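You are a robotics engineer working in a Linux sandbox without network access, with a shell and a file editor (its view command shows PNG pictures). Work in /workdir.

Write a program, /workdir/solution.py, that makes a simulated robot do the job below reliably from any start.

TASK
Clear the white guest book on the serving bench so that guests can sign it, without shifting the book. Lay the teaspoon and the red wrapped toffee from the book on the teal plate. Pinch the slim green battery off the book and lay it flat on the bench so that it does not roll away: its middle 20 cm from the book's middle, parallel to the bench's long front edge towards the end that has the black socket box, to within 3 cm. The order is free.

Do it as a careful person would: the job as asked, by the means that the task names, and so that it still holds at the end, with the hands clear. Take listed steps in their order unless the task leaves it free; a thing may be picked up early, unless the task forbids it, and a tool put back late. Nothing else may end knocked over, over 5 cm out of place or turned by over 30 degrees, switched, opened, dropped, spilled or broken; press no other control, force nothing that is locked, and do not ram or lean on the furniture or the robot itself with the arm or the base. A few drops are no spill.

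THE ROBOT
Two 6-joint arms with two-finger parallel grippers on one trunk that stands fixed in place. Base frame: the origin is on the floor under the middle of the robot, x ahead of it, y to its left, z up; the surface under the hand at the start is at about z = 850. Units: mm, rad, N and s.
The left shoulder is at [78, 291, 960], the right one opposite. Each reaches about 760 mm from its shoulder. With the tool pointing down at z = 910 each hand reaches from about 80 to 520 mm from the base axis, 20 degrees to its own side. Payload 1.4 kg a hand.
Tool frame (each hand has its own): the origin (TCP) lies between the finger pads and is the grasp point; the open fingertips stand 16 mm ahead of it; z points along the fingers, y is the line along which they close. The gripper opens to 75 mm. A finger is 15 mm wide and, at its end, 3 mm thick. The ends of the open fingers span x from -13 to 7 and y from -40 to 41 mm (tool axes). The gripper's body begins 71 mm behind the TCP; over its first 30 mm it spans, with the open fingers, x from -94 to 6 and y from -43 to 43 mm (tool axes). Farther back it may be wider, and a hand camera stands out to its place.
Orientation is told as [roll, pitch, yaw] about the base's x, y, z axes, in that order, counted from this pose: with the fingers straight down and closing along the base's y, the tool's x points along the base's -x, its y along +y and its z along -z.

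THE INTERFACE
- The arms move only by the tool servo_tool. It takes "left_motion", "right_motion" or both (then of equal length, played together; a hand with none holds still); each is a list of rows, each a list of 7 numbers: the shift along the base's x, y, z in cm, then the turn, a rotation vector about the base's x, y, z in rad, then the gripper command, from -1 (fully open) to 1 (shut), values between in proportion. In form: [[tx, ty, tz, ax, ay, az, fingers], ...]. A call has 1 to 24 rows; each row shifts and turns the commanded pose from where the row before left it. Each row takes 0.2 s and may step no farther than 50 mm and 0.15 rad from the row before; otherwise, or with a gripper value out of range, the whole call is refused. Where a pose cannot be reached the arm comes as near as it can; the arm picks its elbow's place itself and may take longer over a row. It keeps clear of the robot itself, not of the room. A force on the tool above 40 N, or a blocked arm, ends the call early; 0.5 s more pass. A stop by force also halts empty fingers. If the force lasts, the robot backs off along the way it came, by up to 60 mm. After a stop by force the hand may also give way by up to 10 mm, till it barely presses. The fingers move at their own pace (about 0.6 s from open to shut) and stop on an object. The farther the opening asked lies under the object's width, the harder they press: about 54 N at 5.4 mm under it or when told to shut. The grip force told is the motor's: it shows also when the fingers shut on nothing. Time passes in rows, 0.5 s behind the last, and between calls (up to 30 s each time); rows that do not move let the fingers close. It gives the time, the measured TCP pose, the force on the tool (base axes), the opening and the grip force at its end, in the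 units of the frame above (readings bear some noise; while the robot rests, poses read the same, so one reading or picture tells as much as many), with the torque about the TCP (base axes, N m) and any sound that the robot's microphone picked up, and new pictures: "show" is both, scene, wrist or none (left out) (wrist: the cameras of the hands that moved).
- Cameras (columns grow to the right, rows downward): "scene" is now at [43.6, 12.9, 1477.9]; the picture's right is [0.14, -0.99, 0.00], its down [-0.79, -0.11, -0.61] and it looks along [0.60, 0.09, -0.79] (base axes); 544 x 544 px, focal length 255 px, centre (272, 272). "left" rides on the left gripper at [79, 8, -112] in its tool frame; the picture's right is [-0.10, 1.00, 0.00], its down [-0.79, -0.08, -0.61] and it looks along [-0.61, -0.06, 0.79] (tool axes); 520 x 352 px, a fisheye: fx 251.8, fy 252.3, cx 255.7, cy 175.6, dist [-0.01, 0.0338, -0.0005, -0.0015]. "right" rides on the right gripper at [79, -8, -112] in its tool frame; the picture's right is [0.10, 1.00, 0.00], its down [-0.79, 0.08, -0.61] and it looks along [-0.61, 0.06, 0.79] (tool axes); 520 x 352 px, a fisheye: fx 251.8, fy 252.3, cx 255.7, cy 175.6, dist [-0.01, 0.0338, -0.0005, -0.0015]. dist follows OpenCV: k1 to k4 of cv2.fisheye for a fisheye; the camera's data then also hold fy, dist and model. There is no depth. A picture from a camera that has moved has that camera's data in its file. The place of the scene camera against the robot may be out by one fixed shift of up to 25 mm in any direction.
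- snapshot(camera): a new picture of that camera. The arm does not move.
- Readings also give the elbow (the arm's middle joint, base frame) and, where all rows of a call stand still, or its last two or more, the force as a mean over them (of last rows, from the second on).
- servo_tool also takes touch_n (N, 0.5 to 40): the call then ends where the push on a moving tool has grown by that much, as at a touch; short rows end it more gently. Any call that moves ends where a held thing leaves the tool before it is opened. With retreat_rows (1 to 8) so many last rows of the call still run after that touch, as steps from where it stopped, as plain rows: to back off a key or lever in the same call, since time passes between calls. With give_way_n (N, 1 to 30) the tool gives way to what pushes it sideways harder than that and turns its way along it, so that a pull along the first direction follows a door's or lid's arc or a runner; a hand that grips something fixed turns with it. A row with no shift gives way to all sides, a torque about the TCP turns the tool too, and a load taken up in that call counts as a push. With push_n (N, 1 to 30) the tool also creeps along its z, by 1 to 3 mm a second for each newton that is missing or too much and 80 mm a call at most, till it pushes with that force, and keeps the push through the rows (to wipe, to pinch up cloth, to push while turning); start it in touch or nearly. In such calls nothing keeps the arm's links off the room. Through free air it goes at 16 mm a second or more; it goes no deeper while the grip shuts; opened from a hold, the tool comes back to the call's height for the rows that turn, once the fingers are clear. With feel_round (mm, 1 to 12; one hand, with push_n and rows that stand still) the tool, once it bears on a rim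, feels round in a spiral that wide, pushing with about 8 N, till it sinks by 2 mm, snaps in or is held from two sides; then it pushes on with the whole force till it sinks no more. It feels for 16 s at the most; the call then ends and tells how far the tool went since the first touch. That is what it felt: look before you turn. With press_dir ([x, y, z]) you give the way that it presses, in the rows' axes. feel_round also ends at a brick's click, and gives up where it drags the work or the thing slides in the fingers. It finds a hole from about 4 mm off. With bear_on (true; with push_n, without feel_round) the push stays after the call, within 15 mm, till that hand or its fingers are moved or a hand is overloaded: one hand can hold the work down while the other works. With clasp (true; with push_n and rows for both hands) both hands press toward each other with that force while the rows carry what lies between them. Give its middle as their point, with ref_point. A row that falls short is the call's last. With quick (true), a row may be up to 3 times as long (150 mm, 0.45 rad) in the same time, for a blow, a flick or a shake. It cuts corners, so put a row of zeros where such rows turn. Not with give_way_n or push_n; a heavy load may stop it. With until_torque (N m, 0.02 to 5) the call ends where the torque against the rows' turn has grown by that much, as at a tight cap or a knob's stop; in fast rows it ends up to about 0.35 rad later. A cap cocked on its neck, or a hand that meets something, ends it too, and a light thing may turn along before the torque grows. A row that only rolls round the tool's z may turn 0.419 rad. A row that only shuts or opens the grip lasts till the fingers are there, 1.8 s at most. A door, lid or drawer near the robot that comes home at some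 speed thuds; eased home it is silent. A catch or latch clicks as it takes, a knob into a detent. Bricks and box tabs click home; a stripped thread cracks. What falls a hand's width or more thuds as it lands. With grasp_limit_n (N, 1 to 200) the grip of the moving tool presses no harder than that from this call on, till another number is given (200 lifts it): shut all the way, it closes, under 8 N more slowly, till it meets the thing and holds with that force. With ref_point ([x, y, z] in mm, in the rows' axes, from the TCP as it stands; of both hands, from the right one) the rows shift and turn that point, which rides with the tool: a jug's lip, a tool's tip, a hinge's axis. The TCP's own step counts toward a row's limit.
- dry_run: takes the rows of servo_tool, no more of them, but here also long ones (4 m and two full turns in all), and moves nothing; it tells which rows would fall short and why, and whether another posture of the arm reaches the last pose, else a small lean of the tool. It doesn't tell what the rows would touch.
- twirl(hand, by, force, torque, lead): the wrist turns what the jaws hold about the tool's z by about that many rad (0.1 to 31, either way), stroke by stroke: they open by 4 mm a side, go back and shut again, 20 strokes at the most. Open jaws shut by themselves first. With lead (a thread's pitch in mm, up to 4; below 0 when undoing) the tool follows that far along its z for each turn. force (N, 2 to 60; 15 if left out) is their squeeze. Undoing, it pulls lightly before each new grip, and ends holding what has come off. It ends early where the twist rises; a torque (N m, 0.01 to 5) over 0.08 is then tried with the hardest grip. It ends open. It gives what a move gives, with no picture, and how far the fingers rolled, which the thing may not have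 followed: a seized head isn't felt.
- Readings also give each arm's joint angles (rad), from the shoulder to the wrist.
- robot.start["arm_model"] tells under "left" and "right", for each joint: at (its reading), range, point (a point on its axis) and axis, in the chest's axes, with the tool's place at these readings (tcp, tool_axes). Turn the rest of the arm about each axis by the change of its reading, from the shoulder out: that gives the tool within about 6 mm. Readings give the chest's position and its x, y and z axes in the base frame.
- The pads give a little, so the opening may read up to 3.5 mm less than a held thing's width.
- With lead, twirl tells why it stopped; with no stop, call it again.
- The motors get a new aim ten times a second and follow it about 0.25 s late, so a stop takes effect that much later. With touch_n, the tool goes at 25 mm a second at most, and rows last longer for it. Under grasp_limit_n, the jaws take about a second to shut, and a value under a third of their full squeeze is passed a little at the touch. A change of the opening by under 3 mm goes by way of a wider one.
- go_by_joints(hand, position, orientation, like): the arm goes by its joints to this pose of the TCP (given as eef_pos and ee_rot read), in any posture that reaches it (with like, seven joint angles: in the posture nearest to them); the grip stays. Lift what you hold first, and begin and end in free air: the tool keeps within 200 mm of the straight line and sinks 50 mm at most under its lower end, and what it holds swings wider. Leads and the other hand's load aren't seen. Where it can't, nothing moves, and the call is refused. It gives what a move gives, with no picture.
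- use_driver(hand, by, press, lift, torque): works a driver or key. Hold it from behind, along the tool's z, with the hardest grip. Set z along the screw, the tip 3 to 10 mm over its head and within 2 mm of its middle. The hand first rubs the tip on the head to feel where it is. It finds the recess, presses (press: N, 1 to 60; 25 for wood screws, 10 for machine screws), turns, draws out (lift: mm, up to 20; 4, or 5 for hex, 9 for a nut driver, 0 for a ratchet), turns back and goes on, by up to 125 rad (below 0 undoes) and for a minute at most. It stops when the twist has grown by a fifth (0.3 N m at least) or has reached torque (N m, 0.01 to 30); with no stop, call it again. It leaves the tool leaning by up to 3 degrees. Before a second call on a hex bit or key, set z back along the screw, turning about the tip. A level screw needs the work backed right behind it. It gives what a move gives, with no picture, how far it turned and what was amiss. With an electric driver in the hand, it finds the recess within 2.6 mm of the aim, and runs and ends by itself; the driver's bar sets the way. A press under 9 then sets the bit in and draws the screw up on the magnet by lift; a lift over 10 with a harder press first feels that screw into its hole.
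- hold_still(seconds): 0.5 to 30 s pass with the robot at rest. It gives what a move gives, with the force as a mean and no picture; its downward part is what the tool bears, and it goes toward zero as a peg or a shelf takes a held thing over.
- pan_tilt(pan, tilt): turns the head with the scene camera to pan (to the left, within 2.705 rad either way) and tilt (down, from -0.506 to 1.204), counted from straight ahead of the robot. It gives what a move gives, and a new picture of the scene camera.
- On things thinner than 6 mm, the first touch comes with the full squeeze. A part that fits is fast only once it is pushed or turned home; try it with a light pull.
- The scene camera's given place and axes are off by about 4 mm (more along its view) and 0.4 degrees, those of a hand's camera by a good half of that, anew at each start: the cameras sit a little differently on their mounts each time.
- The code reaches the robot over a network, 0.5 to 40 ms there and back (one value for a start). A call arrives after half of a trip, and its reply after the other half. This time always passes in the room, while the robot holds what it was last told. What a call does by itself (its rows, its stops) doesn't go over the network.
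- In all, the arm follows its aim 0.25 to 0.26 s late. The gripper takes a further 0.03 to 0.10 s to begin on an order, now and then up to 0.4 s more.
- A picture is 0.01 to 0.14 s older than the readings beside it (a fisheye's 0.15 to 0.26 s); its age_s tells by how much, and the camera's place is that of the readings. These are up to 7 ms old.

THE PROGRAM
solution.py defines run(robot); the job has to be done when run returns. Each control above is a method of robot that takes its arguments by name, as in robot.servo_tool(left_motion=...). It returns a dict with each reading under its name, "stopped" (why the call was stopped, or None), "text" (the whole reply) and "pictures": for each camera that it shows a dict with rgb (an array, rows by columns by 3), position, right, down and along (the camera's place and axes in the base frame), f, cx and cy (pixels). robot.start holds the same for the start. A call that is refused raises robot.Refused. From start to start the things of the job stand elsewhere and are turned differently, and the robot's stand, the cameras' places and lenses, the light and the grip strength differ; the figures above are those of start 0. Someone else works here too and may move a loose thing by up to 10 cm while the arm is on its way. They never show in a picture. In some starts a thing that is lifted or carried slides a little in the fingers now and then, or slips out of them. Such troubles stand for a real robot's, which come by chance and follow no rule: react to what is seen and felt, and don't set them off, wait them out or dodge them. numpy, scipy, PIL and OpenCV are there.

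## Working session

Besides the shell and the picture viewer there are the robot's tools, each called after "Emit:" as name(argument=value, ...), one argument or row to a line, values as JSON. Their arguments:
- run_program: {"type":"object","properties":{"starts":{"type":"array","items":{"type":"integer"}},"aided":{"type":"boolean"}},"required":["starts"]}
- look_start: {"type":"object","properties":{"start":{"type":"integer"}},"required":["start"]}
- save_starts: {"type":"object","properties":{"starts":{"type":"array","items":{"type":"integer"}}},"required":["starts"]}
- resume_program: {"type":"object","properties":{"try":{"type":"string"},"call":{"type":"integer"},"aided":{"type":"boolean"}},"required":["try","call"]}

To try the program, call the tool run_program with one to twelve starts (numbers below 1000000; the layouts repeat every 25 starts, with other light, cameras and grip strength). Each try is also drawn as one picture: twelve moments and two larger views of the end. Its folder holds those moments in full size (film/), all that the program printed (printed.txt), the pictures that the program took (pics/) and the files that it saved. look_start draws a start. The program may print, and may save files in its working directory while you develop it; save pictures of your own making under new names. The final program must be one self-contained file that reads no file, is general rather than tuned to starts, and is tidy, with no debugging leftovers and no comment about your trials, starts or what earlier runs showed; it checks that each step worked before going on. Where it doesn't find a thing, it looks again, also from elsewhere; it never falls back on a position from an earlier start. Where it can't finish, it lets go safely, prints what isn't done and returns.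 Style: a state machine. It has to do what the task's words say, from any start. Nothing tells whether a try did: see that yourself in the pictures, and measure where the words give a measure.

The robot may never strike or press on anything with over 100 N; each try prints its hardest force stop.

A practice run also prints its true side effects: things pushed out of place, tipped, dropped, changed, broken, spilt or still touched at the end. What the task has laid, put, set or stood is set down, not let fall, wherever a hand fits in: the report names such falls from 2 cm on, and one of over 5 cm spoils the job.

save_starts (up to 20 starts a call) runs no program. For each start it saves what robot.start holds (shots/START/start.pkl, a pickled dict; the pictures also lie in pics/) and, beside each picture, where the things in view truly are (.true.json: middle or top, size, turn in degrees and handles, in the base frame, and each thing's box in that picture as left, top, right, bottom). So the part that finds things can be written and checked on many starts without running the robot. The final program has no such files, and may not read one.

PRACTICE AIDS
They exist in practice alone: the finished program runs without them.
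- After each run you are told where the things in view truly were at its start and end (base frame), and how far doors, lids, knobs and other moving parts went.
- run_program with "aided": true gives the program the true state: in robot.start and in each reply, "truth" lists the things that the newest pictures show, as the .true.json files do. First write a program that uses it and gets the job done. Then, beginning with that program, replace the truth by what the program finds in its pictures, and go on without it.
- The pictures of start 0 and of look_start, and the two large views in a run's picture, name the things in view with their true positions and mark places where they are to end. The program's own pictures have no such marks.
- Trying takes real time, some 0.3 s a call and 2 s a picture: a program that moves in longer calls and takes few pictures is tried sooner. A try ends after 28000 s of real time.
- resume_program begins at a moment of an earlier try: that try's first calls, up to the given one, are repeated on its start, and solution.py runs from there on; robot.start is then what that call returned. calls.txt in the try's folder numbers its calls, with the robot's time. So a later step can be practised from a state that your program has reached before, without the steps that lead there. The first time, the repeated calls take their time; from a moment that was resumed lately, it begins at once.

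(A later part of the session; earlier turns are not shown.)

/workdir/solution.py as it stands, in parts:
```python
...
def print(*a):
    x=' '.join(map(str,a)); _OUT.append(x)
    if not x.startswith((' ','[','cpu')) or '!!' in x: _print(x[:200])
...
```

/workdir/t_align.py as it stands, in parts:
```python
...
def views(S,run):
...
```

```bash
cd /workdir && grep -v -e shift -e move runs/043_start16/trace.txt | cut -c1-190
```

```text
[0.0 #0] SURVEY
    survey book [454.5, 19.9] edge 0.0 140.0 tof [460.0, 48.1] -179.1 z861 s0.00 (true [459.0, 49.0, 867.0] 0 tilt 0) | bat [456.8, -27.1] -0.2 z861 s0.00 (true [459.0, -26.0, 868.0] 0 tilt 
[13.3 #5] CHOOSE
    plan teaspoon left along 10 aside 0 yaw 0.0 open 25.8 clear 5.5 tilt [25.0, 25.0] goal [433.1, 243.8] -0.4 cost 3.1
[13.3 #5] APPROACH
    look 8 [-7.5, -21.8, 7.0] [-4.2, -2.0, 4.5] plate [-27.0, 224.0] 64 37 off 0  
    sight tea [444.8, 78.7] -3.4 z861 s0.65 (true [446.0, 78.0, 868.0] -2 tilt 3) | tof [459.0, 49.1] 178.8 z861 s0.77 (true [459.0, 49.0, 867.0] 0 tilt 0) | bat [456.8, -27.1] -0.2 z861 s0.
    plan teaspoon left along 10 aside 0 yaw 0.0 open 12.8 clear 5.5 tilt [25.0, 25.0] goal [433.5, 243.6] -3.4 cost 6.6
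[24.7 #8] STRADDLE
    look 10 [-7.2, -20.6, 5.9] [-4.1, -2.0, 4.8] plate [-27.3, 224.2] 80 35 off 1  
    sight tea [433.4, 80.0] -4.3 z861 s0.43 (true [446.0, 78.0, 868.0] -2 tilt 3) | tof [459.0, 49.1] 178.8 z861 s0.79 (true [459.0, 49.0, 867.0] 0 tilt 0) | bat [456.8, -25.5] 0.6 z861 s0.8
[28.4 #10] BACK_OFF
[32.2 #11] APPROACH
    look 13 [-7.1, -20.9, 5.6] [-4.0, -1.9, 4.8] plate [-26.9, 224.1] 82 36 off 1  
    sight tea [444.9, 78.0] -2.7 z861 s0.48 (true [446.0, 78.0, 868.0] -2 tilt 3) | tof [459.0, 48.8] 179.9 z861 s0.76 (true [459.0, 49.0, 867.0] 0 tilt 0) | bat [456.8, -25.4] -0.3 z861 s0.
    plan teaspoon left along 10 aside 0 yaw 0.0 open 12.8 clear 5.5 tilt [25.0, 25.0] goal [433.6, 243.7] -2.7 cost 6.6
[35.4 #13] STRADDLE
    look 15 [-8.2, -22.2, 5.9] [-4.1, -2.0, 4.4] plate [-26.9, 224.1] 80 34 off 0  
    sight tea [435.2, 79.7] -3.5 z861 s0.48 (true [446.0, 78.0, 868.0] -2 tilt 3) | tof [459.0, 49.0] 178.4 z861 s0.78 (true [459.0, 49.0, 867.0] 0 tilt 0) | bat [457.3, -25.9] -0.3 z861 s0.
[39.6 #15] BACK_OFF
[44.0 #16] APPROACH
    look 18 [-7.3, -20.8, 5.6] [-4.1, -1.9, 4.8] plate [-27.1, 224.0] 83 35 off 1  
    sight tea [438.4, 79.5] -1.8 z861 s0.44 (true [446.0, 78.0, 868.0] -2 tilt 3) | tof [459.0, 49.1] 179.9 z861 s0.77 (true [459.0, 49.0, 867.0] 0 tilt 0) | bat [457.0, -25.7] 0.1 z861 s0.8
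    plan teaspoon left along 10 aside 0 yaw 0.0 open 18.8 clear 5.5 tilt [25.0, 25.0] goal [433.4, 243.8] -1.8 cost 5.2
[47.0 #18] STRADDLE
    look 20 [-7.3, -21.2, 5.9] [-4.1, -2.0, 4.7] plate [-26.8, 224.1] 84 36 off 2  
    sight tea [448.0, 78.2] -4.9 z861 s0.43 (true [446.0, 78.0, 868.0] -2 tilt 3) | tof [459.0, 49.0] 178.6 z861 s0.80 (true [459.0, 49.0, 867.0] 0 tilt 0) | bat [457.0, -25.7] -0.4 z861 s0.
[51.1 #20] BACK_OFF
[55.0 #21] APPROACH
    look 23 [-8.4, -22.5, 6.0] [-4.0, -2.0, 4.6] plate [-27.0, 224.1] 79 33 off 0  
    sight tea [438.1, 79.7] -3.4 z861 s0.55 (true [446.0, 78.0, 868.0] -2 tilt 3) | tof [459.0, 48.8] 178.0 z861 s0.78 (true [459.0, 49.0, 867.0] 0 tilt 0) | bat [457.3, -26.1] 0.0 z861 s0.8
    plan teaspoon left along 10 aside 0 yaw 0.0 open 18.8 clear 5.5 tilt [25.0, 25.0] goal [433.5, 243.6] -3.4 cost 5.1
[57.7 #23] STRADDLE
    look 25 [-7.0, -20.8, 5.5] [-4.1, -1.9, 4.7] plate [-27.0, 224.1] 82 36 off 2  
    sight tea [447.1, 78.5] -4.6 z861 s0.38 (true [446.0, 78.0, 868.0] -2 tilt 3) | tof [458.7, 49.0] 178.2 z861 s0.79 (true [459.0, 49.0, 867.0] 0 tilt 0) | bat [457.3, -26.1] 0.0 z861 s0.8
[61.6 #25] BACK_OFF
[65.7 #26] APPROACH
    look 29 [-8.3, -22.7, 6.1] [-4.1, -1.9, 4.5] plate [-26.8, 224.1] 79 33 off 0  
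    sight tea [437.1, 79.9] -3.6 z861 s0.52 (true [446.0, 78.0, 868.0] -2 tilt 3) | tof [459.2, 49.0] 178.2 z861 s0.78 (true [459.0, 49.0, 867.0] 0 tilt 0) | bat [457.3, -26.1] 1.2 z861 s0.8
    plan teaspoon left along 10 aside 0 yaw 0.0 open 18.8 clear 5.5 tilt [25.0, 25.0] goal [433.7, 243.6] -3.6 cost 5.1
[68.8 #29] STRADDLE
    look 31 [-7.2, -20.8, 5.5] [-4.1, -1.9, 4.7] plate [-27.2, 224.1] 81 36 off 2  
    sight tea [445.1, 78.8] -4.1 z861 s0.41 (true [446.0, 78.0, 868.0] -2 tilt 3) | tof [458.7, 49.2] 177.6 z861 s0.78 (true [459.0, 49.0, 867.0] 0 tilt 0) | bat [457.3, -25.8] -0.1 z861 s0.
[72.9 #31] BACK_OFF
[76.9 #32] APPROACH
    look 34 [-8.1, -22.4, 5.9] [-4.2, -2.0, 4.5] plate [-27.0, 224.1] 79 33 off 0  
    sight tea [437.4, 79.7] -3.5 z861 s0.57 (true [446.0, 78.0, 868.0] -2 tilt 3) | tof [458.7, 49.0] 178.2 z861 s0.78 (true [459.0, 49.0, 867.0] 0 tilt 0) | bat [457.3, -25.7] 0.2 z861 s0.8
    plan teaspoon left along 10 aside 0 yaw 0.0 open 18.8 clear 5.5 tilt [25.0, 25.0] goal [433.5, 243.6] -3.5 cost 5.1
[79.5 #34] STRADDLE
    look 36 [-7.2, -21.0, 5.4] [-4.0, -1.9, 4.7] plate [-26.8, 224.2] 84 36 off 1  
    sight tea [447.5, 78.4] -5.1 z861 s0.34 (true [446.0, 78.0, 868.0] -2 tilt 3) | tof [458.7, 49.2] 177.6 z861 s0.79 (true [459.0, 49.0, 867.0] 0 tilt 0) | bat [456.8, -25.7] 0.2 z861 s0.8
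[83.1 #36] BACK_OFF
[87.2 #37] APPROACH
    look 39 [-8.5, -22.4, 5.9] [-4.0, -2.0, 4.5] plate [-27.0, 224.1] 79 33 off 0  
    sight tea [439.0, 79.6] -3.5 z861 s0.54 (true [446.0, 78.0, 868.0] -2 tilt 3) | tof [458.7, 49.0] 178.2 z861 s0.78 (true [459.0, 49.0, 867.0] 0 tilt 0) | bat [457.3, -26.0] 0.1 z861 s0.8
    plan teaspoon left along 10 aside 0 yaw 0.0 open 18.8 clear 5.5 tilt [25.0, 25.0] goal [433.5, 243.6] -3.5 cost 5.1
[89.8 #39] STRADDLE
    look 41 [-7.0, -20.9, 5.6] [-4.1, -1.8, 4.7] plate [-26.9, 224.1] 82 36 off 1  
    sight tea [445.7, 78.7] -4.3 z861 s0.37 (true [446.0, 78.0, 868.0] -2 tilt 3) | tof [458.7, 49.2] 177.8 z861 s0.78 (true [459.0, 49.0, 867.0] 0 tilt 0) | bat [456.8, -25.7] 0.0 z861 s0.8
      creep True err [0.6, -0.4, 1.2]
    look 50 [-7.9, -21.7, 6.2] [-4.2, -1.9, 4.4] plate [-26.4, 224.4] 83 33 off 1  
    sight tea [448.4, 83.6] 4.1 z861 s0.34 (true [446.0, 78.0, 868.0] -2 tilt 3) | tof [459.0, 49.2] 178.9 z861 s0.84 (true [459.0, 49.0, 867.0] 0 tilt 0) | bat [457.0, -25.7] 0.0 z861 s0.81
      creep True err [-1.1, -0.6, -2.0]
    look 53 [-8.0, -22.3, 6.4] [-4.2, -1.9, 4.4] plate [-26.8, 224.3] 79 33 off 1  
    sight tea [443.2, 77.8] 170.6 z861 s0.33 (true [446.0, 78.0, 868.0] -2 tilt 4) | tof [458.7, 49.1] 177.4 z861 s0.80 (true [459.0, 49.0, 867.0] 0 tilt 0) | bat [456.5, -23.7] 0.4 z861 s0.
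      creep True err [0.8, -0.0, -3.3]
    look 58 [-5.2, -20.2, 6.2] [-4.3, -1.9, 4.2] plate [-23.9, 224.7] 81 36 off 3  
    sight tea [442.2, 77.8] 170.6 z861 s0.33 (true [445.0, 79.0, 868.0] -2 tilt 13) | tof [458.0, 49.3] 178.6 z861 s0.84 (true [458.0, 49.0, 867.0] 0 tilt 0) | bat [456.3, -24.5] 0.1 z861 s0
straddle: the fingers don't get round the teaspoon
[112.3 #58] RECOVER
[112.3 #58] SURVEY
    survey book [453.5, 20.1] edge 0.0 138.0 tea [444.8, 79.4] -1.3 z861 s0.00 (true [444.0, 80.0, 868.0] -2 tilt 13) | tof [459.0, 48.5] 1.7 z861 s0.00 (true [458.0, 49.0, 867.0] 0 tilt 0) 
[126.2 #62] CHOOSE
    plan teaspoon left along 10 aside 0 yaw 0.0 open 18.8 clear 5.5 tilt [25.0, 25.0] goal [433.6, 244.1] -1.3 cost 5.2
[126.2 #62] APPROACH
    look 65 [-8.0, -22.4, 5.6] [-4.2, -2.1, 4.6] plate [-26.0, 224.1] 79 36 off 0  
    sight tea [442.5, 80.6] -0.9 z861 s0.61 (true [444.0, 80.0, 868.0] -2 tilt 13) | tof [457.5, 49.2] -1.1 z861 s0.80 (true [458.0, 49.0, 867.0] 0 tilt 0) | bat [456.5, -24.3] 0.2 z861 s0.8
    plan teaspoon left along 10 aside 0 yaw 0.0 open 18.8 clear 5.5 tilt [25.0, 25.0] goal [433.5, 244.1] -0.9 cost 5.2
[137.4 #65] STRADDLE
    look 67 [-7.4, -21.9, 5.7] [-4.1, -2.2, 4.6] plate [-25.7, 224.1] 80 37 off 0  
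    sight tea [445.0, 80.4] -1.0 z861 s0.60 (true [444.0, 80.0, 868.0] -2 tilt 13) | tof [457.5, 49.3] -0.6 z861 s0.79 (true [458.0, 49.0, 867.0] 0 tilt 0) | bat [456.5, -23.8] 0.2 z861 s0.8
      creep True err [-0.7, 0.7, -0.6]
    look 75 [-7.0, -21.6, 5.6] [-4.0, -2.1, 4.5] plate [-25.2, 224.5] 78 35 off 2  
    sight tea [453.9, 73.3] -9.9 z861 s0.40 (true [444.0, 80.0, 868.0] -2 tilt 13) | tof [458.2, 49.3] 0.4 z861 s0.81 (true [458.0, 49.0, 867.0] 0 tilt 0) | bat [456.5, -24.4] 1.0 z861 s0.80
[147.8 #75] BACK_OFF
back_off: the teaspoon doesn't keep still
[151.5 #76] RECOVER
[151.5 #76] SURVEY
    survey book [453.5, 20.1] edge 0.0 138.0 tea [444.8, 79.5] -1.3 z861 s0.00 (true [444.0, 80.0, 868.0] -2 tilt 13) | tof [459.0, 48.9] 3.4 z861 s0.00 (true [458.0, 49.0, 867.0] 0 tilt 0) 
[163.0 #80] CHOOSE
[163.0 #80] FINISH
Not done: battery, teaspoon, toffee
cpu 42.7
```

```bash
cd /workdir && grep -v -e shift -e move runs/043_start19/trace.txt | cut -c1-150
```

```text
[0.0 #0] SURVEY
    survey book [505.3, 19.4] edge 0.5 141.8 tof [512.5, 39.3] 5.2 z861 s0.00 (true [512.0, 40.0, 867.0] 0 tilt 0) | bat [509.3, -35.0] 0.4 z861 s0.00
[16.0 #5] CHOOSE
    plan teaspoon left along 10 aside 0 yaw 0.0 open 25.8 clear 5.5 tilt [25.0, 25.0] goal [518.6, 233.7] 0.1 cost 2.9
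[16.0 #5] APPROACH
    look 8 [-5.5, 2.5, -6.3] [-0.6, 4.2, 2.9] plate [7.7, 214.8] 62 50 off 3  
    sight tea [511.2, 95.5] -0.2 z861 s0.56 (true [512.0, 95.0, 868.0] 0 tilt 0) | tof [511.9, 40.0] -1.0 z861 s0.73 (true [512.0, 40.0, 867.0] 0 tilt
    plan teaspoon left along 10 aside 0 yaw 0.0 open 25.8 clear 5.5 tilt [25.0, 25.0] goal [519.0, 234.2] -0.2 cost 2.9
[28.0 #8] STRADDLE
    look 10 [-5.0, 4.0, -8.3] [-0.7, 4.3, 2.9] plate [7.7, 214.8] 64 45 off 0  
    sight tea [511.5, 95.9] -0.4 z861 s0.55 (true [512.0, 95.0, 868.0] 0 tilt 0) | tof [511.4, 40.2] -1.5 z861 s0.76 (true [512.0, 40.0, 867.0] 0 tilt
      creep True err [-0.4, 0.7, -0.2]
    look 16 [-4.9, 4.0, -7.9] [-0.8, 4.4, 2.9] plate [7.5, 215.0] 61 43 off 1  
    sight tea [511.0, 95.6] 0.0 z861 s0.54 (true [512.0, 95.0, 868.0] 0 tilt 0) | tof [511.5, 40.5] -2.7 z861 s0.78 (true [512.0, 40.0, 867.0] 0 tilt 
[37.8 #16] PINCH
    look 18 [-4.8, 4.0, -7.5] [-0.9, 4.4, 2.8] plate [7.5, 214.9] 62 44 off 2  
    sight tea [511.2, 95.3] -0.0 z861 s0.52 (true [512.0, 95.0, 868.0] 0 tilt 0) | tof [511.7, 40.2] -3.6 z861 s0.78 (true [512.0, 40.0, 867.0] 0 tilt
    look 20 [-4.8, 4.0, -7.5] [-0.8, 4.4, 2.8] plate [7.6, 215.0] 62 43 off 1  
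    sight tea [512.0, 95.6] 0.2 z861 s0.52 (true [512.0, 95.0, 868.0] 0 tilt 0) | tof [511.7, 40.2] -3.6 z861 s0.78 (true [512.0, 40.0, 867.0] 0 tilt 
      fingers 0.0 gap 4.5 29.1 [510.3, 89.5, 885.0]
      fingers 0.0 gap 0.3 8.7 [517.0, 148.9, 921.1]
carry: test drop
[53.9 #25] RECOVER
      fingers 25.8 gap 26.1 0.1 [517.7, 148.4, 921.2]
[55.2 #26] SURVEY
    survey book [505.7, 19.4] edge 0.5 141.8 tea [513.9, 137.2] 2.0 z850 s0.00 (true [514.0, 138.0, 857.0] 4 tilt 13) | tof [513.3, 39.1] 1.0 z861 s0.
[66.5 #30] CHOOSE
    plan teaspoon left along 52 aside -3 yaw 0.0 open 3.0 clear 2.0 tilt [33.0, 33.0] goal [555.6, 133.3] 2.0 cost 55.6
[66.5 #30] APPROACH
    look 33 [-4.8, 0.7, -9.6] [-1.5, 4.1, 2.1] plate [8.8, 214.8] 47 35 off 0  
    sight tea [514.6, 139.2] 2.6 z850 s0.57 (true [514.0, 138.0, 857.0] 4 tilt 13) | tof [512.2, 40.6] -1.0 z861 s0.80 (true [512.0, 40.0, 867.0] 0 ti
    plan teaspoon left along 52 aside -6 yaw 0.0 open 3.0 clear 2.0 tilt [33.0, 33.0] goal [556.3, 135.9] 2.6 cost 65.0
[78.7 #33] DRAG
    look 35 [-4.6, 0.2, -9.6] [-1.4, 4.0, 2.2] plate [8.7, 214.9] 47 36 off 0  
    sight tea [514.9, 138.5] 2.8 z850 s0.54 (true [514.0, 138.0, 857.0] 4 tilt 13) | tof [512.5, 40.6] -1.0 z861 s0.81 (true [512.0, 40.0, 867.0] 0 ti
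      touch True z-expected [2.4, 0.6, 2.7] [9.0, 6.4, 5.0, 4.2, 3.4, 2.6, 2.4, 2.2, 2.7]
[103.6 #51] SURVEY
    survey book [505.8, 17.6] edge 0.5 141.9 tea [631.6, 132.5] 170.7 z850 s0.00 (true [548.0, 145.0, 857.0] -6 tilt 18) | tof [512.4, 37.8] 176.1 z86
[116.2 #55] CHOOSE
    plan teaspoon left along 10 aside 0 yaw -180.0 open 25.8 clear 5.5 tilt [33.0, 33.0] goal [506.9, 234.0] 170.7 cost 3.4
[116.2 #55] APPROACH
    look 58 [-7.3, -0.2, -9.5] [-1.5, 4.0, 2.4] plate [8.5, 216.1] 36 23 off 0  
    sight tea [636.7, 138.8] 177.7 z850 s0.52 (true [548.0, 145.0, 857.0] -6 tilt 18) | tof [512.4, 37.8] 176.1 z861 s0.00 (true [512.0, 39.0, 867.0] 
    plan teaspoon left along 10 aside 0 yaw -180.0 open 25.8 clear 5.5 tilt [37.0, 37.0] goal [508.3, 234.0] 177.7 cost 5.5
[128.4 #58] STRADDLE
    look 60 [-4.7, 1.1, -12.2] [-1.6, 4.2, 2.4] plate [8.7, 215.9] 30 24 off 0  
    sight tea [635.6, 148.0] -170.3 z850 s0.48 (true [548.0, 145.0, 857.0] -6 tilt 18) | tof [512.4, 37.8] 176.1 z861 s0.00 (true [512.0, 39.0, 867.0]
[133.1 #60] BACK_OFF
[137.1 #61] APPROACH
    look 63 [-3.2, 1.7, -11.6] [-1.3, 3.4, 2.7] plate [7.9, 215.2] 22 27 off 0  
    sight tea [635.4, 139.8] 179.8 z851 s0.49 (true [548.0, 145.0, 857.0] -6 tilt 18) | tof [512.4, 37.8] 176.1 z861 s0.00 (true [512.0, 39.0, 867.0] 
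    plan teaspoon left along 10 aside 0 yaw -180.0 open 25.8 clear 5.5 tilt [33.0, 33.0] goal [507.7, 232.9] 179.8 cost 5.6
[139.9 #63] STRADDLE
    look 65 [-4.8, -1.1, -11.9] [-1.2, 3.7, 2.7] plate [8.1, 215.2] 30 23 off 0  
    sight tea [636.4, 145.5] -173.1 z851 s0.53 (true [548.0, 145.0, 857.0] -6 tilt 18) | tof [512.4, 37.8] 176.1 z861 s0.00 (true [512.0, 39.0, 867.0]
      creep True err [0.0, 0.6, 1.1]
    look 71 [-5.3, -1.4, -10.5] [-1.5, 4.1, 2.5] plate [8.6, 215.8] 29 26 off 0  
    sight tea [634.0, 130.3] 166.2 z850 s0.49 (true [548.0, 145.0, 857.0] -6 tilt 18) | tof [512.4, 37.8] 176.1 z861 s0.00 (true [512.0, 39.0, 867.0] 
[150.7 #71] BACK_OFF
[155.8 #72] APPROACH
    look 74 [-6.6, 0.8, -9.5] [-1.3, 4.5, 2.8] plate [8.2, 215.9] 50 29 off 0  
    sight tea [635.5, 132.3] 168.5 z850 s0.65 (true [548.0, 145.0, 857.0] -6 tilt 18) | tof [512.4, 37.8] 176.1 z861 s0.00 (true [512.0, 39.0, 867.0] 
    look 76 [-7.4, -1.1, -10.2] [-1.6, 4.4, 2.2] plate [8.2, 215.9] 33 19 off 0  
    sight tea [637.0, 137.4] 174.9 z850 s0.51 (true [548.0, 145.0, 857.0] -6 tilt 18) | tof [512.4, 37.8] 176.1 z861 s0.00 (true [512.0, 39.0, 867.0] 
    plan teaspoon left along 10 aside 0 yaw -180.0 open 25.8 clear 5.5 tilt [33.0, 33.0] goal [508.1, 234.0] 174.9 cost 4.9
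[163.8 #76] STRADDLE
    look 78 [-5.6, 0.8, -10.2] [-1.5, 4.0, 2.7] plate [8.4, 215.8] 32 24 off 0  
    sight tea [637.9, 146.6] -172.1 z850 s0.53 (true [548.0, 145.0, 857.0] -6 tilt 18) | tof [512.4, 37.8] 176.1 z861 s0.00 (true [512.0, 39.0, 867.0]
[167.5 #78] BACK_OFF
[170.9 #79] APPROACH
    look 81 [-4.1, 1.7, -12.1] [-1.5, 3.6, 2.5] plate [8.3, 215.7] 22 25 off 0  
    sight tea [634.2, 134.8] 172.6 z850 s0.50 (true [548.0, 145.0, 857.0] -6 tilt 18) | tof [512.4, 37.8] 176.1 z861 s0.00 (true [512.0, 39.0, 867.0] 
    plan teaspoon left along 10 aside 0 yaw -180.0 open 25.8 clear 5.5 tilt [33.0, 33.0] goal [508.1, 234.1] 172.6 cost 4.6
[174.6 #81] STRADDLE
    look 83 [-6.6, -1.1, -9.5] [-1.5, 4.2, 2.4] plate [8.4, 216.1] 35 23 off 0  
    sight tea [636.8, 141.5] -179.0 z850 s0.57 (true [548.0, 145.0, 857.0] -6 tilt 18) | tof [512.4, 37.8] 176.1 z861 s0.00 (true [512.0, 39.0, 867.0]
      creep True err [0.4, -0.1, 1.0]
    look 90 [-5.5, -1.3, -10.1] [-1.5, 4.3, 2.4] plate [8.9, 215.8] 34 25 off 0  
    sight tea [634.2, 149.4] -168.4 z850 s0.49 (true [548.0, 145.0, 857.0] -6 tilt 18) | tof [512.4, 37.8] 176.1 z861 s0.00 (true [512.0, 39.0, 867.0]
[185.2 #90] BACK_OFF
[190.2 #91] APPROACH
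    look 93 [-4.7, 2.0, -11.8] [-1.6, 3.3, 2.3] plate [8.3, 216.0] 20 28 off 0  
    sight tea [636.1, 140.3] -179.8 z850 s0.49 (true [548.0, 145.0, 857.0] -6 tilt 18) | tof [512.4, 37.8] 176.1 z861 s0.00 (true [512.0, 39.0, 867.0]
    plan teaspoon left along 10 aside 0 yaw -180.0 open 25.8 clear 5.5 tilt [37.0, 37.0] goal [508.1, 233.6] -179.8 cost 5.6
[193.8 #93] STRADDLE
    look 95 [-3.7, -1.5, -12.1] [-1.4, 3.8, 2.4] plate [8.5, 215.6] 29 24 off 0  
    sight tea [637.5, 147.1] -171.2 z850 s0.55 (true [548.0, 145.0, 857.0] -6 tilt 18) | tof [512.4, 37.8] 176.1 z861 s0.00 (true [512.0, 39.0, 867.0]
      creep True err [-0.7, 0.1, 0.3]
    look 101 [-4.0, -1.8, -11.8] [-1.6, 4.5, 2.1] plate [9.0, 215.9] 30 26 off 0  
    sight tea [632.4, 130.7] 165.0 z850 s0.53 (true [548.0, 145.0, 857.0] -6 tilt 18) | tof [512.4, 37.8] 176.1 z861 s0.00 (true [512.0, 39.0, 867.0] 
[203.3 #101] BACK_OFF
[208.8 #102] APPROACH
    look 104 [-6.6, 1.5, -8.0] [-1.1, 4.6, 3.0] plate [8.1, 215.8] 51 29 off 0  
    sight tea [635.7, 131.4] 167.9 z850 s0.67 (true [548.0, 145.0, 857.0] -6 tilt 18) | tof [512.4, 37.8] 176.1 z861 s0.00 (true [512.0, 39.0, 867.0] 
    look 106 [-7.6, -1.7, -9.9] [-1.5, 4.4, 2.3] plate [8.1, 215.8] 36 20 off 0  
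    sight tea [636.7, 137.1] 174.6 z850 s0.49 (true [548.0, 145.0, 857.0] -6 tilt 18) | tof [512.4, 37.8] 176.1 z861 s0.00 (true [512.0, 39.0, 867.0] 
    plan teaspoon left along 10 aside 0 yaw -180.0 open 25.8 clear 5.5 tilt [33.0, 33.0] goal [508.0, 234.0] 174.6 cost 4.7
[215.4 #106] STRADDLE
    look 108 [-5.9, 0.6, -10.2] [-1.5, 4.1, 2.5] plate [8.8, 216.1] 32 24 off 0  
    sight tea [636.5, 147.7] -170.6 z850 s0.54 (true [548.0, 145.0, 857.0] -6 tilt 18) | tof [512.4, 37.8] 176.1 z861 s0.00 (true [512.0, 39.0, 867.0]
[219.6 #108] BACK_OFF
back_off: the teaspoon doesn't keep still
[223.2 #109] RECOVER
[223.2 #109] SURVEY
    survey book [505.8, 17.5] edge 0.5 141.9 tea [631.6, 132.5] 170.7 z850 s0.00 (true [548.0, 145.0, 857.0] -6 tilt 18) | tof [512.4, 37.8] 176.1 z86
[235.5 #113] CHOOSE
[235.5 #113] FINISH
Not done: battery, teaspoon, toffee
cpu 53.5
```

```bash
cd /workdir && ls runs/043_start16/pics | head -30; cat mont.py; ls runs/043_start19/pics | grep png
```

```text
000_left.json
000_left.png
000_right.json
000_right.png
000_scene.json
000_scene.png
007_scene.json
007_scene.png
011_left.json
011_left.png
014_left.json
014_left.png
018_left.json
018_left.png
020_left.json
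020_left.png
024_left.json
024_left.png
027_left.json
027_left.png
031_left.json
031_left.png
033_left.json
033_left.png
037_left.json
037_left.png
038_left.json
038_left.png
041_left.json
041_left.png
import sys
from PIL import Image, ImageDraw
out=sys.argv[1]; cols=int(sys.argv[2]); sc=float(sys.argv[3]); fs=sys.argv[4:]
ims=[Image.open(f).convert('RGB') for f in fs]
w=int(max(i.width for i in ims)*sc);h=int(max(i.height for i in ims)*sc)
W=Image.new('RGB',(w*cols,h*((len(ims)+cols-1)//cols)))
for k,(i,f) in enumerate(zip(ims,fs)):
    i=i.resize((int(i.width*sc),int(i.height*sc)),Image.BICUBIC); ImageDraw.Draw(i).text((3,3),'/'.join(f.split('/')[-3:]),fill=(255,255,0))
    W.paste(i,(w*(k%cols),h*(k//cols)))
W.save(out)
000_left.png
000_right.png
000_scene.png
007_scene.png
011_left.png
014_left.png
021_left.png
023_left.png
026_left.png
039_scene.png
043_left.png
046_left.png
070_scene.png
074_left.png
077_left.png
080_left.png
083_left.png
090_left.png
094_left.png
096_left.png
099_left.png
102_left.png
105_left.png
112_left.png
116_left.png
118_left.png
125_left.png
129_left.png
131_left.png
133_left.png
139_scene.png
```

```bash
cd /workdir && python3 mont.py pics/m1.png 2 1.5 runs/043_start16/pics/{011,014,018,020}_left.png && python3 mont.py pics/m2.png 2 1.4 runs/043_start19/pics/{046_left,070_scene,074_left,077_left}.png
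```

```text
(no output)
```

View /workdir/pics/m1.png

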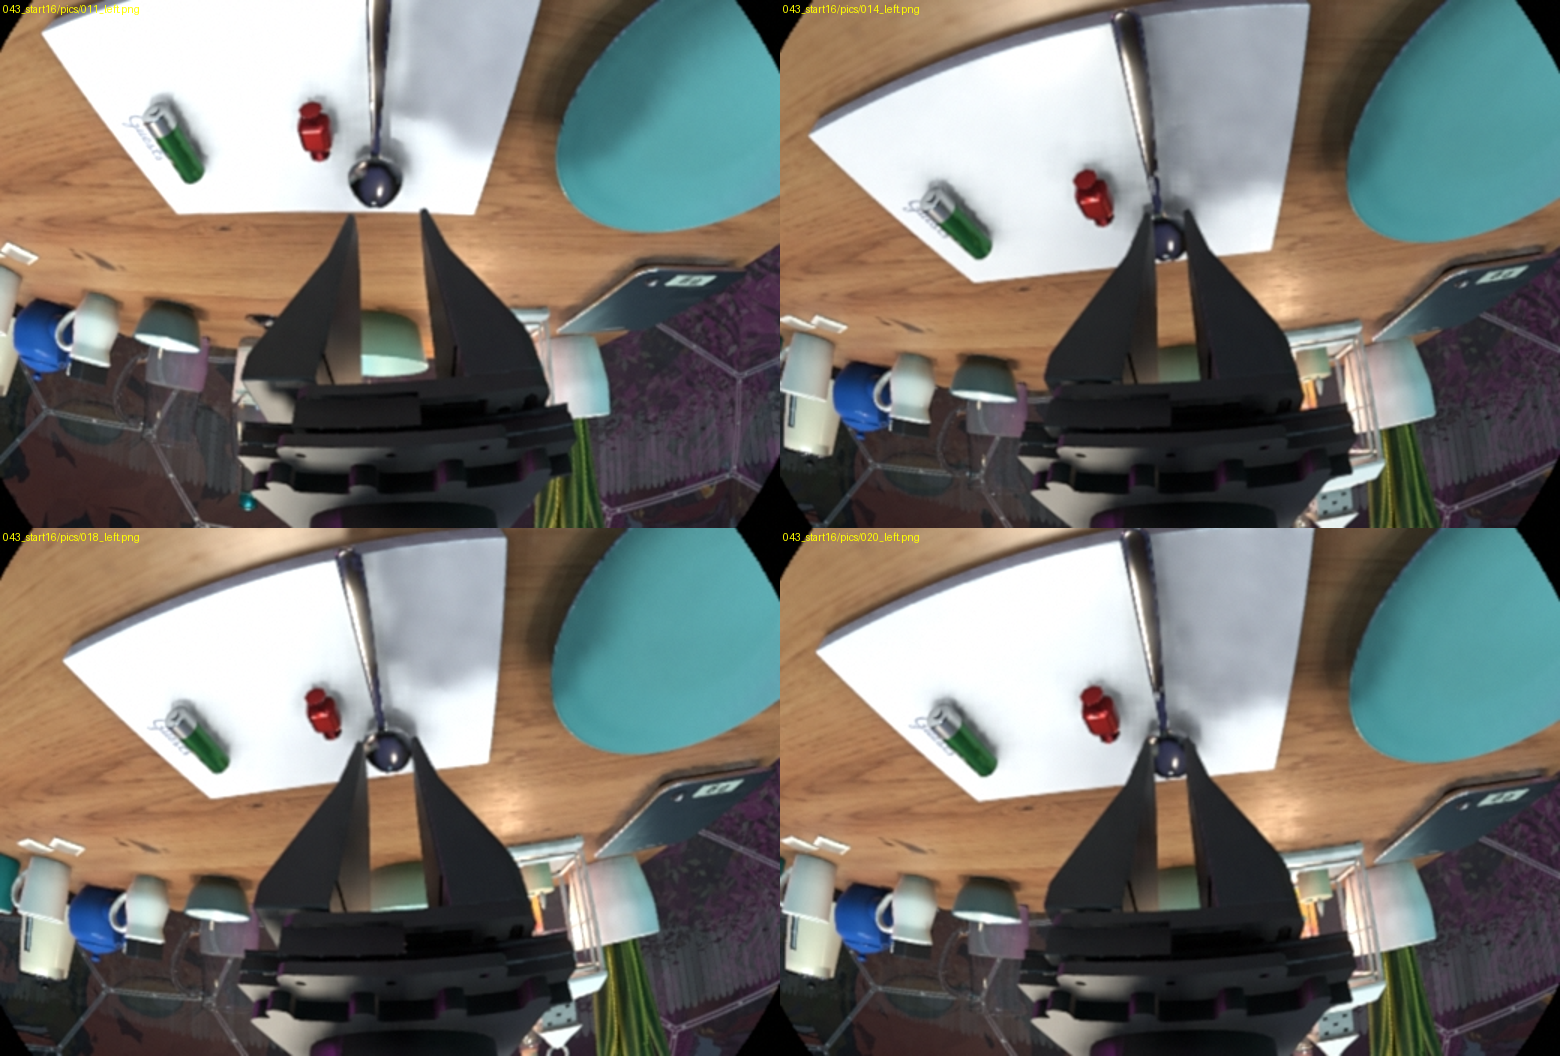

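View /workdir/pics/m2.png

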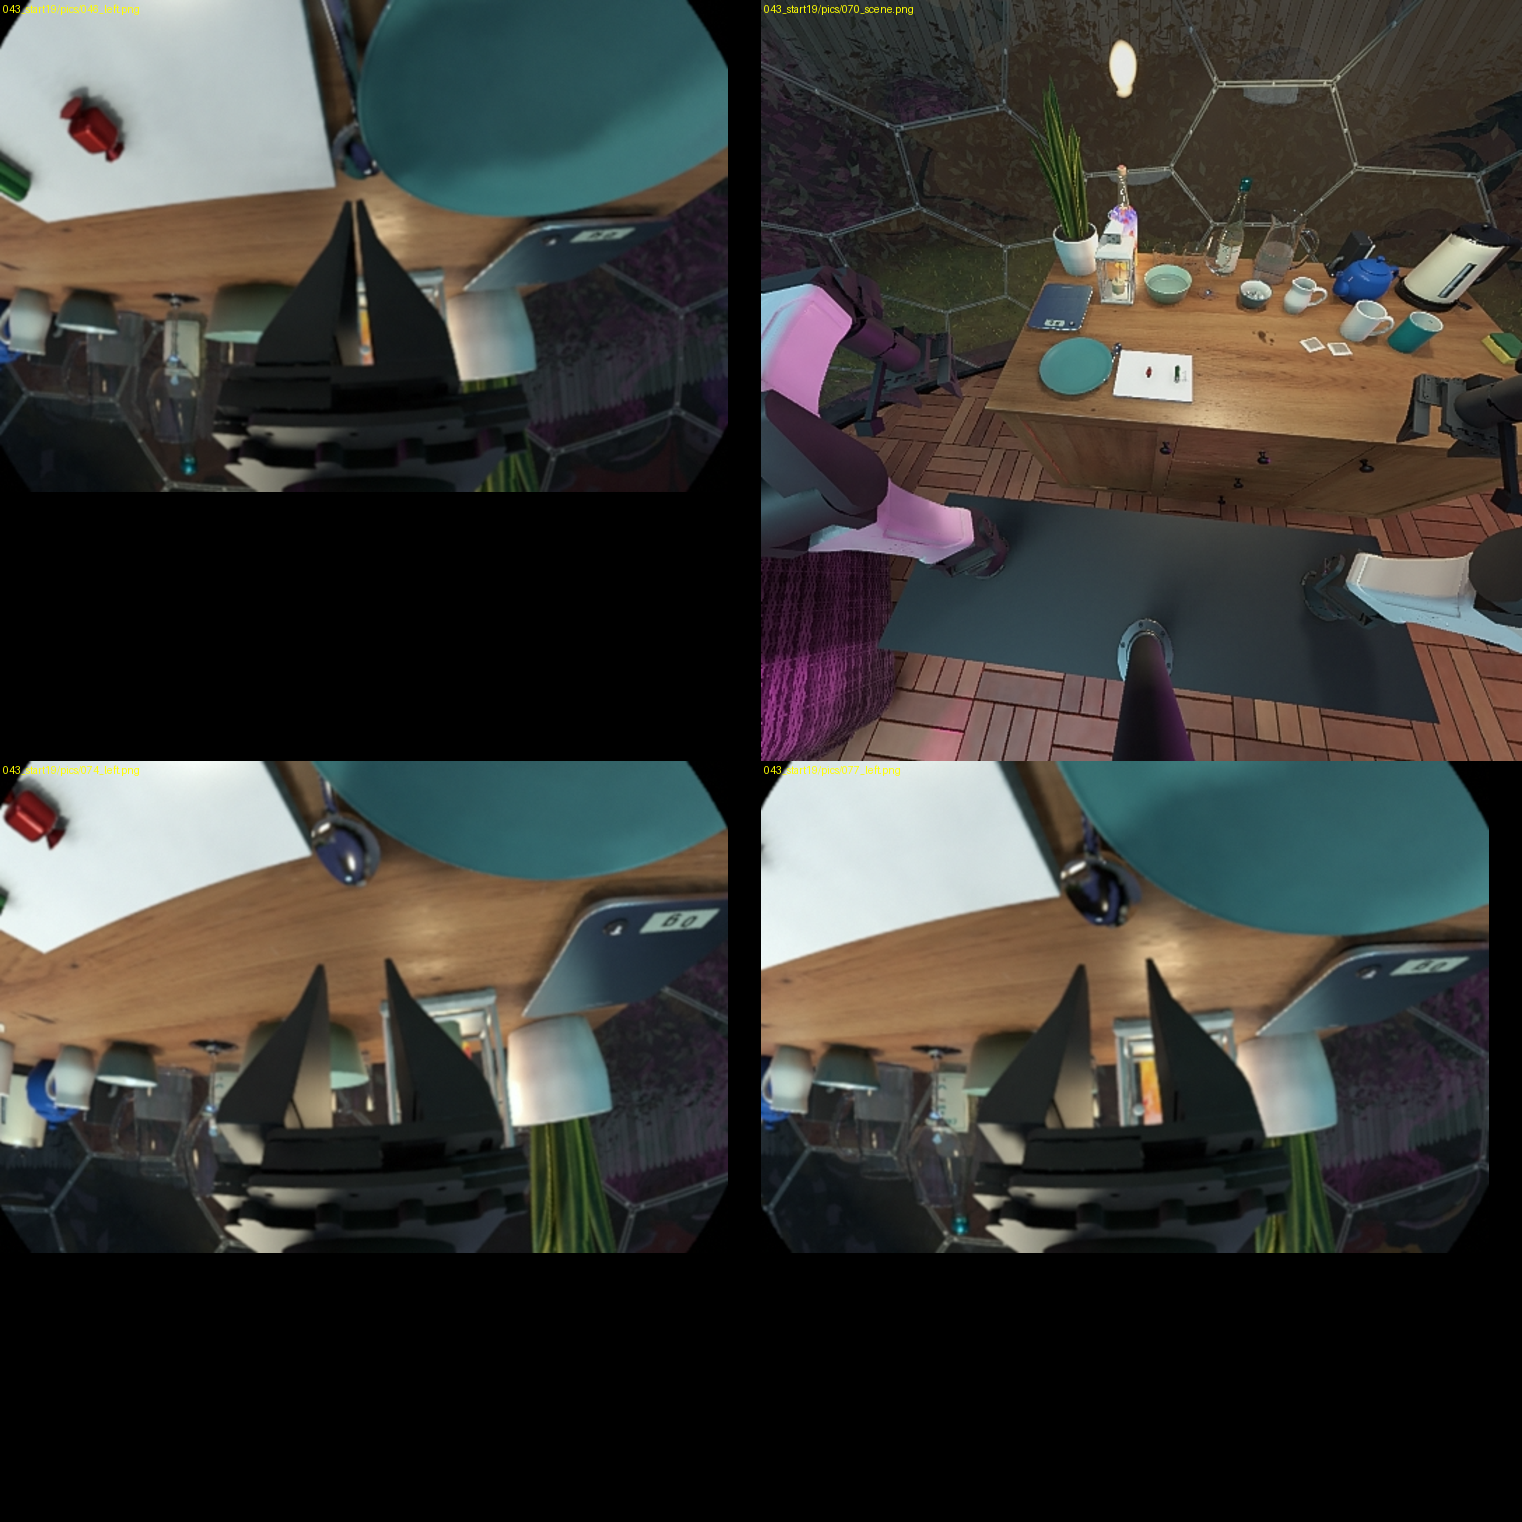

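```bash
cd /workdir && cat t_align.py | head -40; cat t_spoon.py; cat t_follow.py; for s in 2 9 22 5; do echo == $s; grep -e '^\[' -e plan -e DROP runs/043_start$s/trace.txt | cut -c1-110 | awk '/DROP/{f=1} f' | tr '\n' ' ' | sed 's/  */ /g; s/\[[0-9.]* #[0-9]*\]//g' | cut -c1-900; echo; done; du -sh runs; ls runs | cut -c1-3 | uniq -c | tr '\n' ' '
```

```text
import sys,pickle,glob,numpy as np,types
from multiprocessing import Pool
def load(path,**kw):
    m=types.ModuleType('m'); sys.modules['m']=m; exec(open('src/a_head.py').read()+open(path).read(),m.__dict__); m.__dict__.update(kw); return m
def views(S,run):
    d=pickle.load(open(run+'/log.pkl','rb'))
    T={t['name']:t for t in d['start']['truth']}; i=0
    for e in d['ev']:
        while i<e['n']: T.update({t['name']:t for t in d['log'][i][2].get('truth',[])}); i+=1
        rep=d['log'][e['n']-1][2]; side=list(rep['pictures'])[0]; pic=rep['pictures'][side]
        if side=='scene': continue
        tcp=np.array(rep[side+'_eef_pos']); tool=S.Rotation.from_euler('xyz',rep[side+'_ee_rot']).as_matrix()@S.TOOL_DOWN
        st=e['state']; R=S.rotation(st[3:6])
        v=S.HandView(pic,tcp,tool,rep[side+'_finger_gap'],tool.T@R.T@(e['origin']-tcp-st[:3]),tool.T@R.T@e['axes'])
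        v.correct(st); yield e,v,dict(T),side,rep
def work(a):
    run,path,kw=a; S=load(path,**kw); out=[]; rng=np.random.default_rng(0)
    for e,v,T,side,rep in list(views(S,run))[::2]:
        spread=np.array([4]*3+[.02]*3+[.01,.01,1e-4,6,6])
        g=e['state'].copy(); off=g[6:8]-T['guest book']['centre'][:2]; g[9:]=T['side plate']['centre'][:2]+off
        g[:6]+=rng.normal(size=6)*[2,2,2,.008,.008,.008]
        f=S.align(v,g,spread); s=f.state; v.correct(s); errs=[]
        t=T['wrapped toffee']
        if t['centre'][2]==867 and abs(t['tilt'])<20 and rep[side+'_finger_gap']>16:
            th,sc=S.fit_thing(v,S.Thing(S.TOFFEE,np.array(t['centre'][:2])+off,np.radians(t['yaw']),861.))
            if sc>.4: errs.append(th.xy-off-t['centre'][:2])
        out.append((run[5:],e['n'],side,s[:6]-e['state'][:6],f.on_book,f.on_plate,s[9:]-off-T['side plate']['centre'][:2],errs))
    return out
if __name__=='__main__':
    runs=[r for p in sys.argv[1].split(',') for r in sorted(glob.glob(f'runs/{p}*'))]
    for path,kw in [('src/b_see.py',dict(KG=k)) for k in map(float,sys.argv[2].split(','))]:
        with Pool(2) as p: res=sum(p.map(work,[(r,path,kw) for r in runs]),[])
        pl=np.array([r[6] for r in res if r[5]>=22]); er=np.array([x for r in res for x in r[7]])
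        print(path,kw,len(res),'book n',np.mean([r[4] for r in res]).round(1),'plate n',np.mean([r[5] for r in res]).round(1),'plate',pl.mean(0).round(1),pl.std(0).round(1),'toffee',len(er),er.mean(0).round(2),er.std(0).round(2))
        for r in res:
            if np.abs(r[3][:3]).max()>5 or np.abs(r[6]).max()>5 or any(np.abs(x).max()>3 for x in r[7]): print('   ',r[:3],r[3][:3].round(1),np.degrees(r[3][3:]).round(1),r[4],r[5],r[6].round(1),[x.round(1) for x in r[7]])
import sys,pickle,glob,numpy as np,types
from multiprocessing import Pool
from t_align import views
def load(a,b):
    m=types.ModuleType('m'); sys.modules['m']=m; exec(open(a).read()+open(b).read(),m.__dict__); return m
VERS=[('src_v23/a_head.py','src_v23/b_see.py'),('src/a_head.py','src/b_see.py'),('/tmp/a2.py','src/b_see.py')]
def work(run):
    Ss=[load(*v) for v in VERS]; out=[]; rng=np.random.default_rng(0); last=None
    for e,v,T,side,rep in views(Ss[0],run):
        t=T['teaspoon']; st=e['state']
        xy=np.array(t['centre'][:2])+st[6:8]-T['guest book']['centre'][:2]
        if np.linalg.norm(xy-rep[side+'_eef_pos'][:2])>110 or rep[side+'_grasp_force']>5: continue
        key=np.round(np.array(rep[side+'_eef_pos'])/6).tolist()
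        if key==last: continue
        last=key; d=rng.normal(size=3)*[3,2,.02]; row=[]
        for S in Ss:
            L=S.Layout(st[6:8],st[8],st[9:])
            th,sc=S.settle_thing(v,L,L.laid(S.SPOON,xy+d[:2],np.radians(t['yaw'])+d[2]))
            row.append([*(th.xy-xy),np.degrees(th.yaw)-t['yaw'],sc])
        r=np.linalg.norm(xy-st[9:]); o=Ss[0].outside_book(xy,st[6:8],st[8])
        out.append(('book' if o<-10 else 'plate' if r<55 else 'rim' if r<100 else 'edge' if o<0 else 'wood',run[5:],e['n'],row))
    return out
if __name__=='__main__':
    runs=[r for p in sys.argv[1].split(',') for r in sorted(glob.glob(f'runs/{p}*'))]
    with Pool(2) as p: res=sum(p.map(work,runs),[])
    for c in ('book','plate','rim','edge','wood'):
        a=np.array([r[3] for r in res if r[0]==c])
        if len(a):
            for i in range(len(VERS)): print(c,len(a),i,'mean',a[:,i].mean(0).round(2),'sd',a[:,i].std(0).round(2),'min score',np.sort(a[:,i,3])[:3].round(2))
    for r in res:
        if r[0] in sys.argv[2:]: print(r[:3],np.round(r[3],1).tolist())
"""replay track() offline: from the logged previous estimate, compare with truth"""
import sys,pickle,numpy as np,glob
import solution as S
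from t_bat import views
from multiprocessing import Pool
K={'teaspoon':(S.SPOON,'teaspoon'),'toffee':(S.TOFFEE,'wrapped toffee'),'battery':(S.BATTERY,'aa battery')}
def one(run):
    d=pickle.load(open(f'{run}/log.pkl','rb')); out=[]
    for e,v,L,T,a in views(d):
        if a.gap<17 : continue
        L.things={K[k][0]:L.laid(K[k][0],xy,yaw) for k,(xy,yaw,z) in e['things'].items()}
        for k,(kind,name) in K.items():
            if kind not in L.things or name not in T or S.distance(L.things[kind].xy,a.read_pose[0][:2])>130: continue
            true=np.array(T[name]['centre'][:2])+L.book-T['guest book']['centre'][:2]
            th=S.follow_thing(v,L,L.things[kind]); target=S.distance(true,a.read_pose[0][:2])<50
            out.append((run[5:],e['n'],k,target,round(float(S.distance(L.things[kind].xy,true)),1),None if th is None else round(float(S.distance(th.xy,true)),1),None if th is None else round(float(th.score),2)))
    return out
if __name__=='__main__':
    res=sum(Pool(4).map(one,[r for p in sys.argv[1:] for r in sorted(glob.glob(f'runs/{p}*'))]),[])
    print(len(res))
    for r in res:
        if (r[5] is None and (r[3] or r[4]>12)) or (r[5] is not None and r[5]>11): print(r)
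== 2

== 9

== 22

== 5

4.3G	runs
      1 002       1 004       1 005       1 006       1 007       1 008       1 009       1 010       1 011       1 012       1 013       1 014       3 015       6 016       8 017      11 018       1 019       1 020       1 021       6 022       4 023       8 024       8 025       6 026       7 027       6 028      12 029      12 030       1 031       1 032       1 033       1 034       1 035       3 036      10 037      12 038      12 039      12 040       1 041       1 042       6 043 
```

```bash
cd /workdir && nproc && cat > t_cache.py <<'E'
"""cache the hand views near the spoon, with truth"""
import sys,pickle,glob,os,numpy as np
import solution as S
from t_align import views
out=[]
for run in [r for p in sys.argv[1].split(',') for r in sorted(glob.glob(f'runs/{p}*'))]:
    if not os.path.exists(run+'/log.pkl'): continue
    try: vs=list(views(S,run))
    except Exception as x: print(run,'skip',repr(x)); continue
    last=None
    for e,v,T,side,rep in vs:
        t=T['teaspoon']; st=e['state']
        xy=np.array(t['centre'][:2])+st[6:8]-T['guest book']['centre'][:2]
        if 'teaspoon' not in [u['name'] for u in rep['truth']]: continue
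        if np.linalg.norm(xy-rep[side+'_eef_pos'][:2])>110 or rep[side+'_grasp_force']>5: continue
        key=np.round(np.array(rep[side+'_eef_pos'])/6).tolist()
        if key==last: continue
        last=key
        pic={k:x for k,x in v.picture.items()}
        out.append(dict(run=run[5:],n=e['n'],args=(pic,v.pivot,S.Rotation.from_euler('xyz',rep[side+'_ee_rot']).as_matrix()@S.TOOL_DOWN,v.gap,v.mount,v.mount_axes),state=st,xy=xy,yaw=np.radians(t['yaw']),z=t['centre'][2],tilt=t['tilt'],edge=e['edge']))
pickle.dump(out,open('/tmp/spoon_views.pkl','wb')); print(len(out))
E
python3 t_cache.py 024,025,026,027,028,029,030,036,037,040,043; ls -la /tmp/spoon_views.pkl
for s in 2 9 22 5; do echo == $s; grep -e '^\[' -e plan runs/043_start$s/trace.txt | cut -c1-90 | awk '/RECOVER/{f=1} f' | sed 's/  */ /g; s/\[[0-9.]* #[0-9]*\]//g; s/plan teaspoon left//; s/tilt.*//' | tr '\n' ' ' | cut -c1-900; echo; done
```

```text
2
826
-rw-r--r-- 1 agent agent 454457125 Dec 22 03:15 /tmp/spoon_views.pkl
== 2
 RECOVER  SURVEY  CHOOSE   along 46 aside 0 yaw 0.0 open 3.0 clear 2.0   APPROACH   along 16 aside 0 yaw 0.0 open 9.8 clear 9.0   STRADDLE  PINCH  CARRY  SET_DOWN  RELEASE  LEVEL  SURVEY  CHOOSE  FINISH 

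== 9
 RECOVER  SURVEY  CHOOSE   along 46 aside 0 yaw 0.0 open 3.0 clear 2.0   APPROACH   along 46 aside 0 yaw 0.0 open 3.0 clear 2.0   DRAG  SURVEY  CHOOSE   along 16 aside 0 yaw 0.0 open 9.8 clear 9.0   APPROACH   along 16 aside 0 yaw 0.0 open 9.8 clear 9.0   STRADDLE  BACK_OFF  APPROACH   along 16 aside 0 yaw 0.0 open 9.8 clear 9.0   STRADDLE  BACK_OFF  APPROACH   along 16 aside 0 yaw 0.0 open 9.8 clear 9.0   STRADDLE  BACK_OFF  APPROACH   along 16 aside 0 yaw 0.0 open 9.8 clear 9.0   STRADDLE  PINCH  CARRY  SET_DOWN  RELEASE  LEVEL  SURVEY  CHOOSE  FINISH 

== 22
 RECOVER  SURVEY  CHOOSE   along 10 aside 0 yaw 0.0 open 9.8 clear 5.5   APPROACH   along 16 aside 0 yaw 0.0 open 9.8 clear 9.0   STRADDLE  PINCH  CARRY  SET_DOWN  RELEASE  LEVEL  SURVEY  CHOOSE  FINISH 

== 5
 RECOVER  SURVEY  CHOOSE   along 46 aside 0 yaw 0.0 open 3.0 clear 2.0   APPROACH   along 46 aside 0 yaw 0.0 open 3.0 clear 2.0   DRAG  SURVEY  CHOOSE   along 46 aside 0 yaw 0.0 open 3.0 clear 2.0   APPROACH   along 46 aside 0 yaw 0.0 open 3.0 clear 2.0   DRAG  SURVEY  CHOOSE   along 46 aside 0 yaw 0.0 open 3.0 clear 2.0   APPROACH   along 46 aside 0 yaw 0.0 open 3.0 clear 2.0   DRAG  SURVEY  CHOOSE   along 16 aside 0 yaw 0.0 open 9.8 clear 11.1   APPROACH   along 16 aside 0 yaw 0.0 open 9.8 clear 11.1   STRADDLE  PINCH  CARRY  SET_DOWN  RELEASE  LEVEL  SURVEY  CHOOSE  FINISH 
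```

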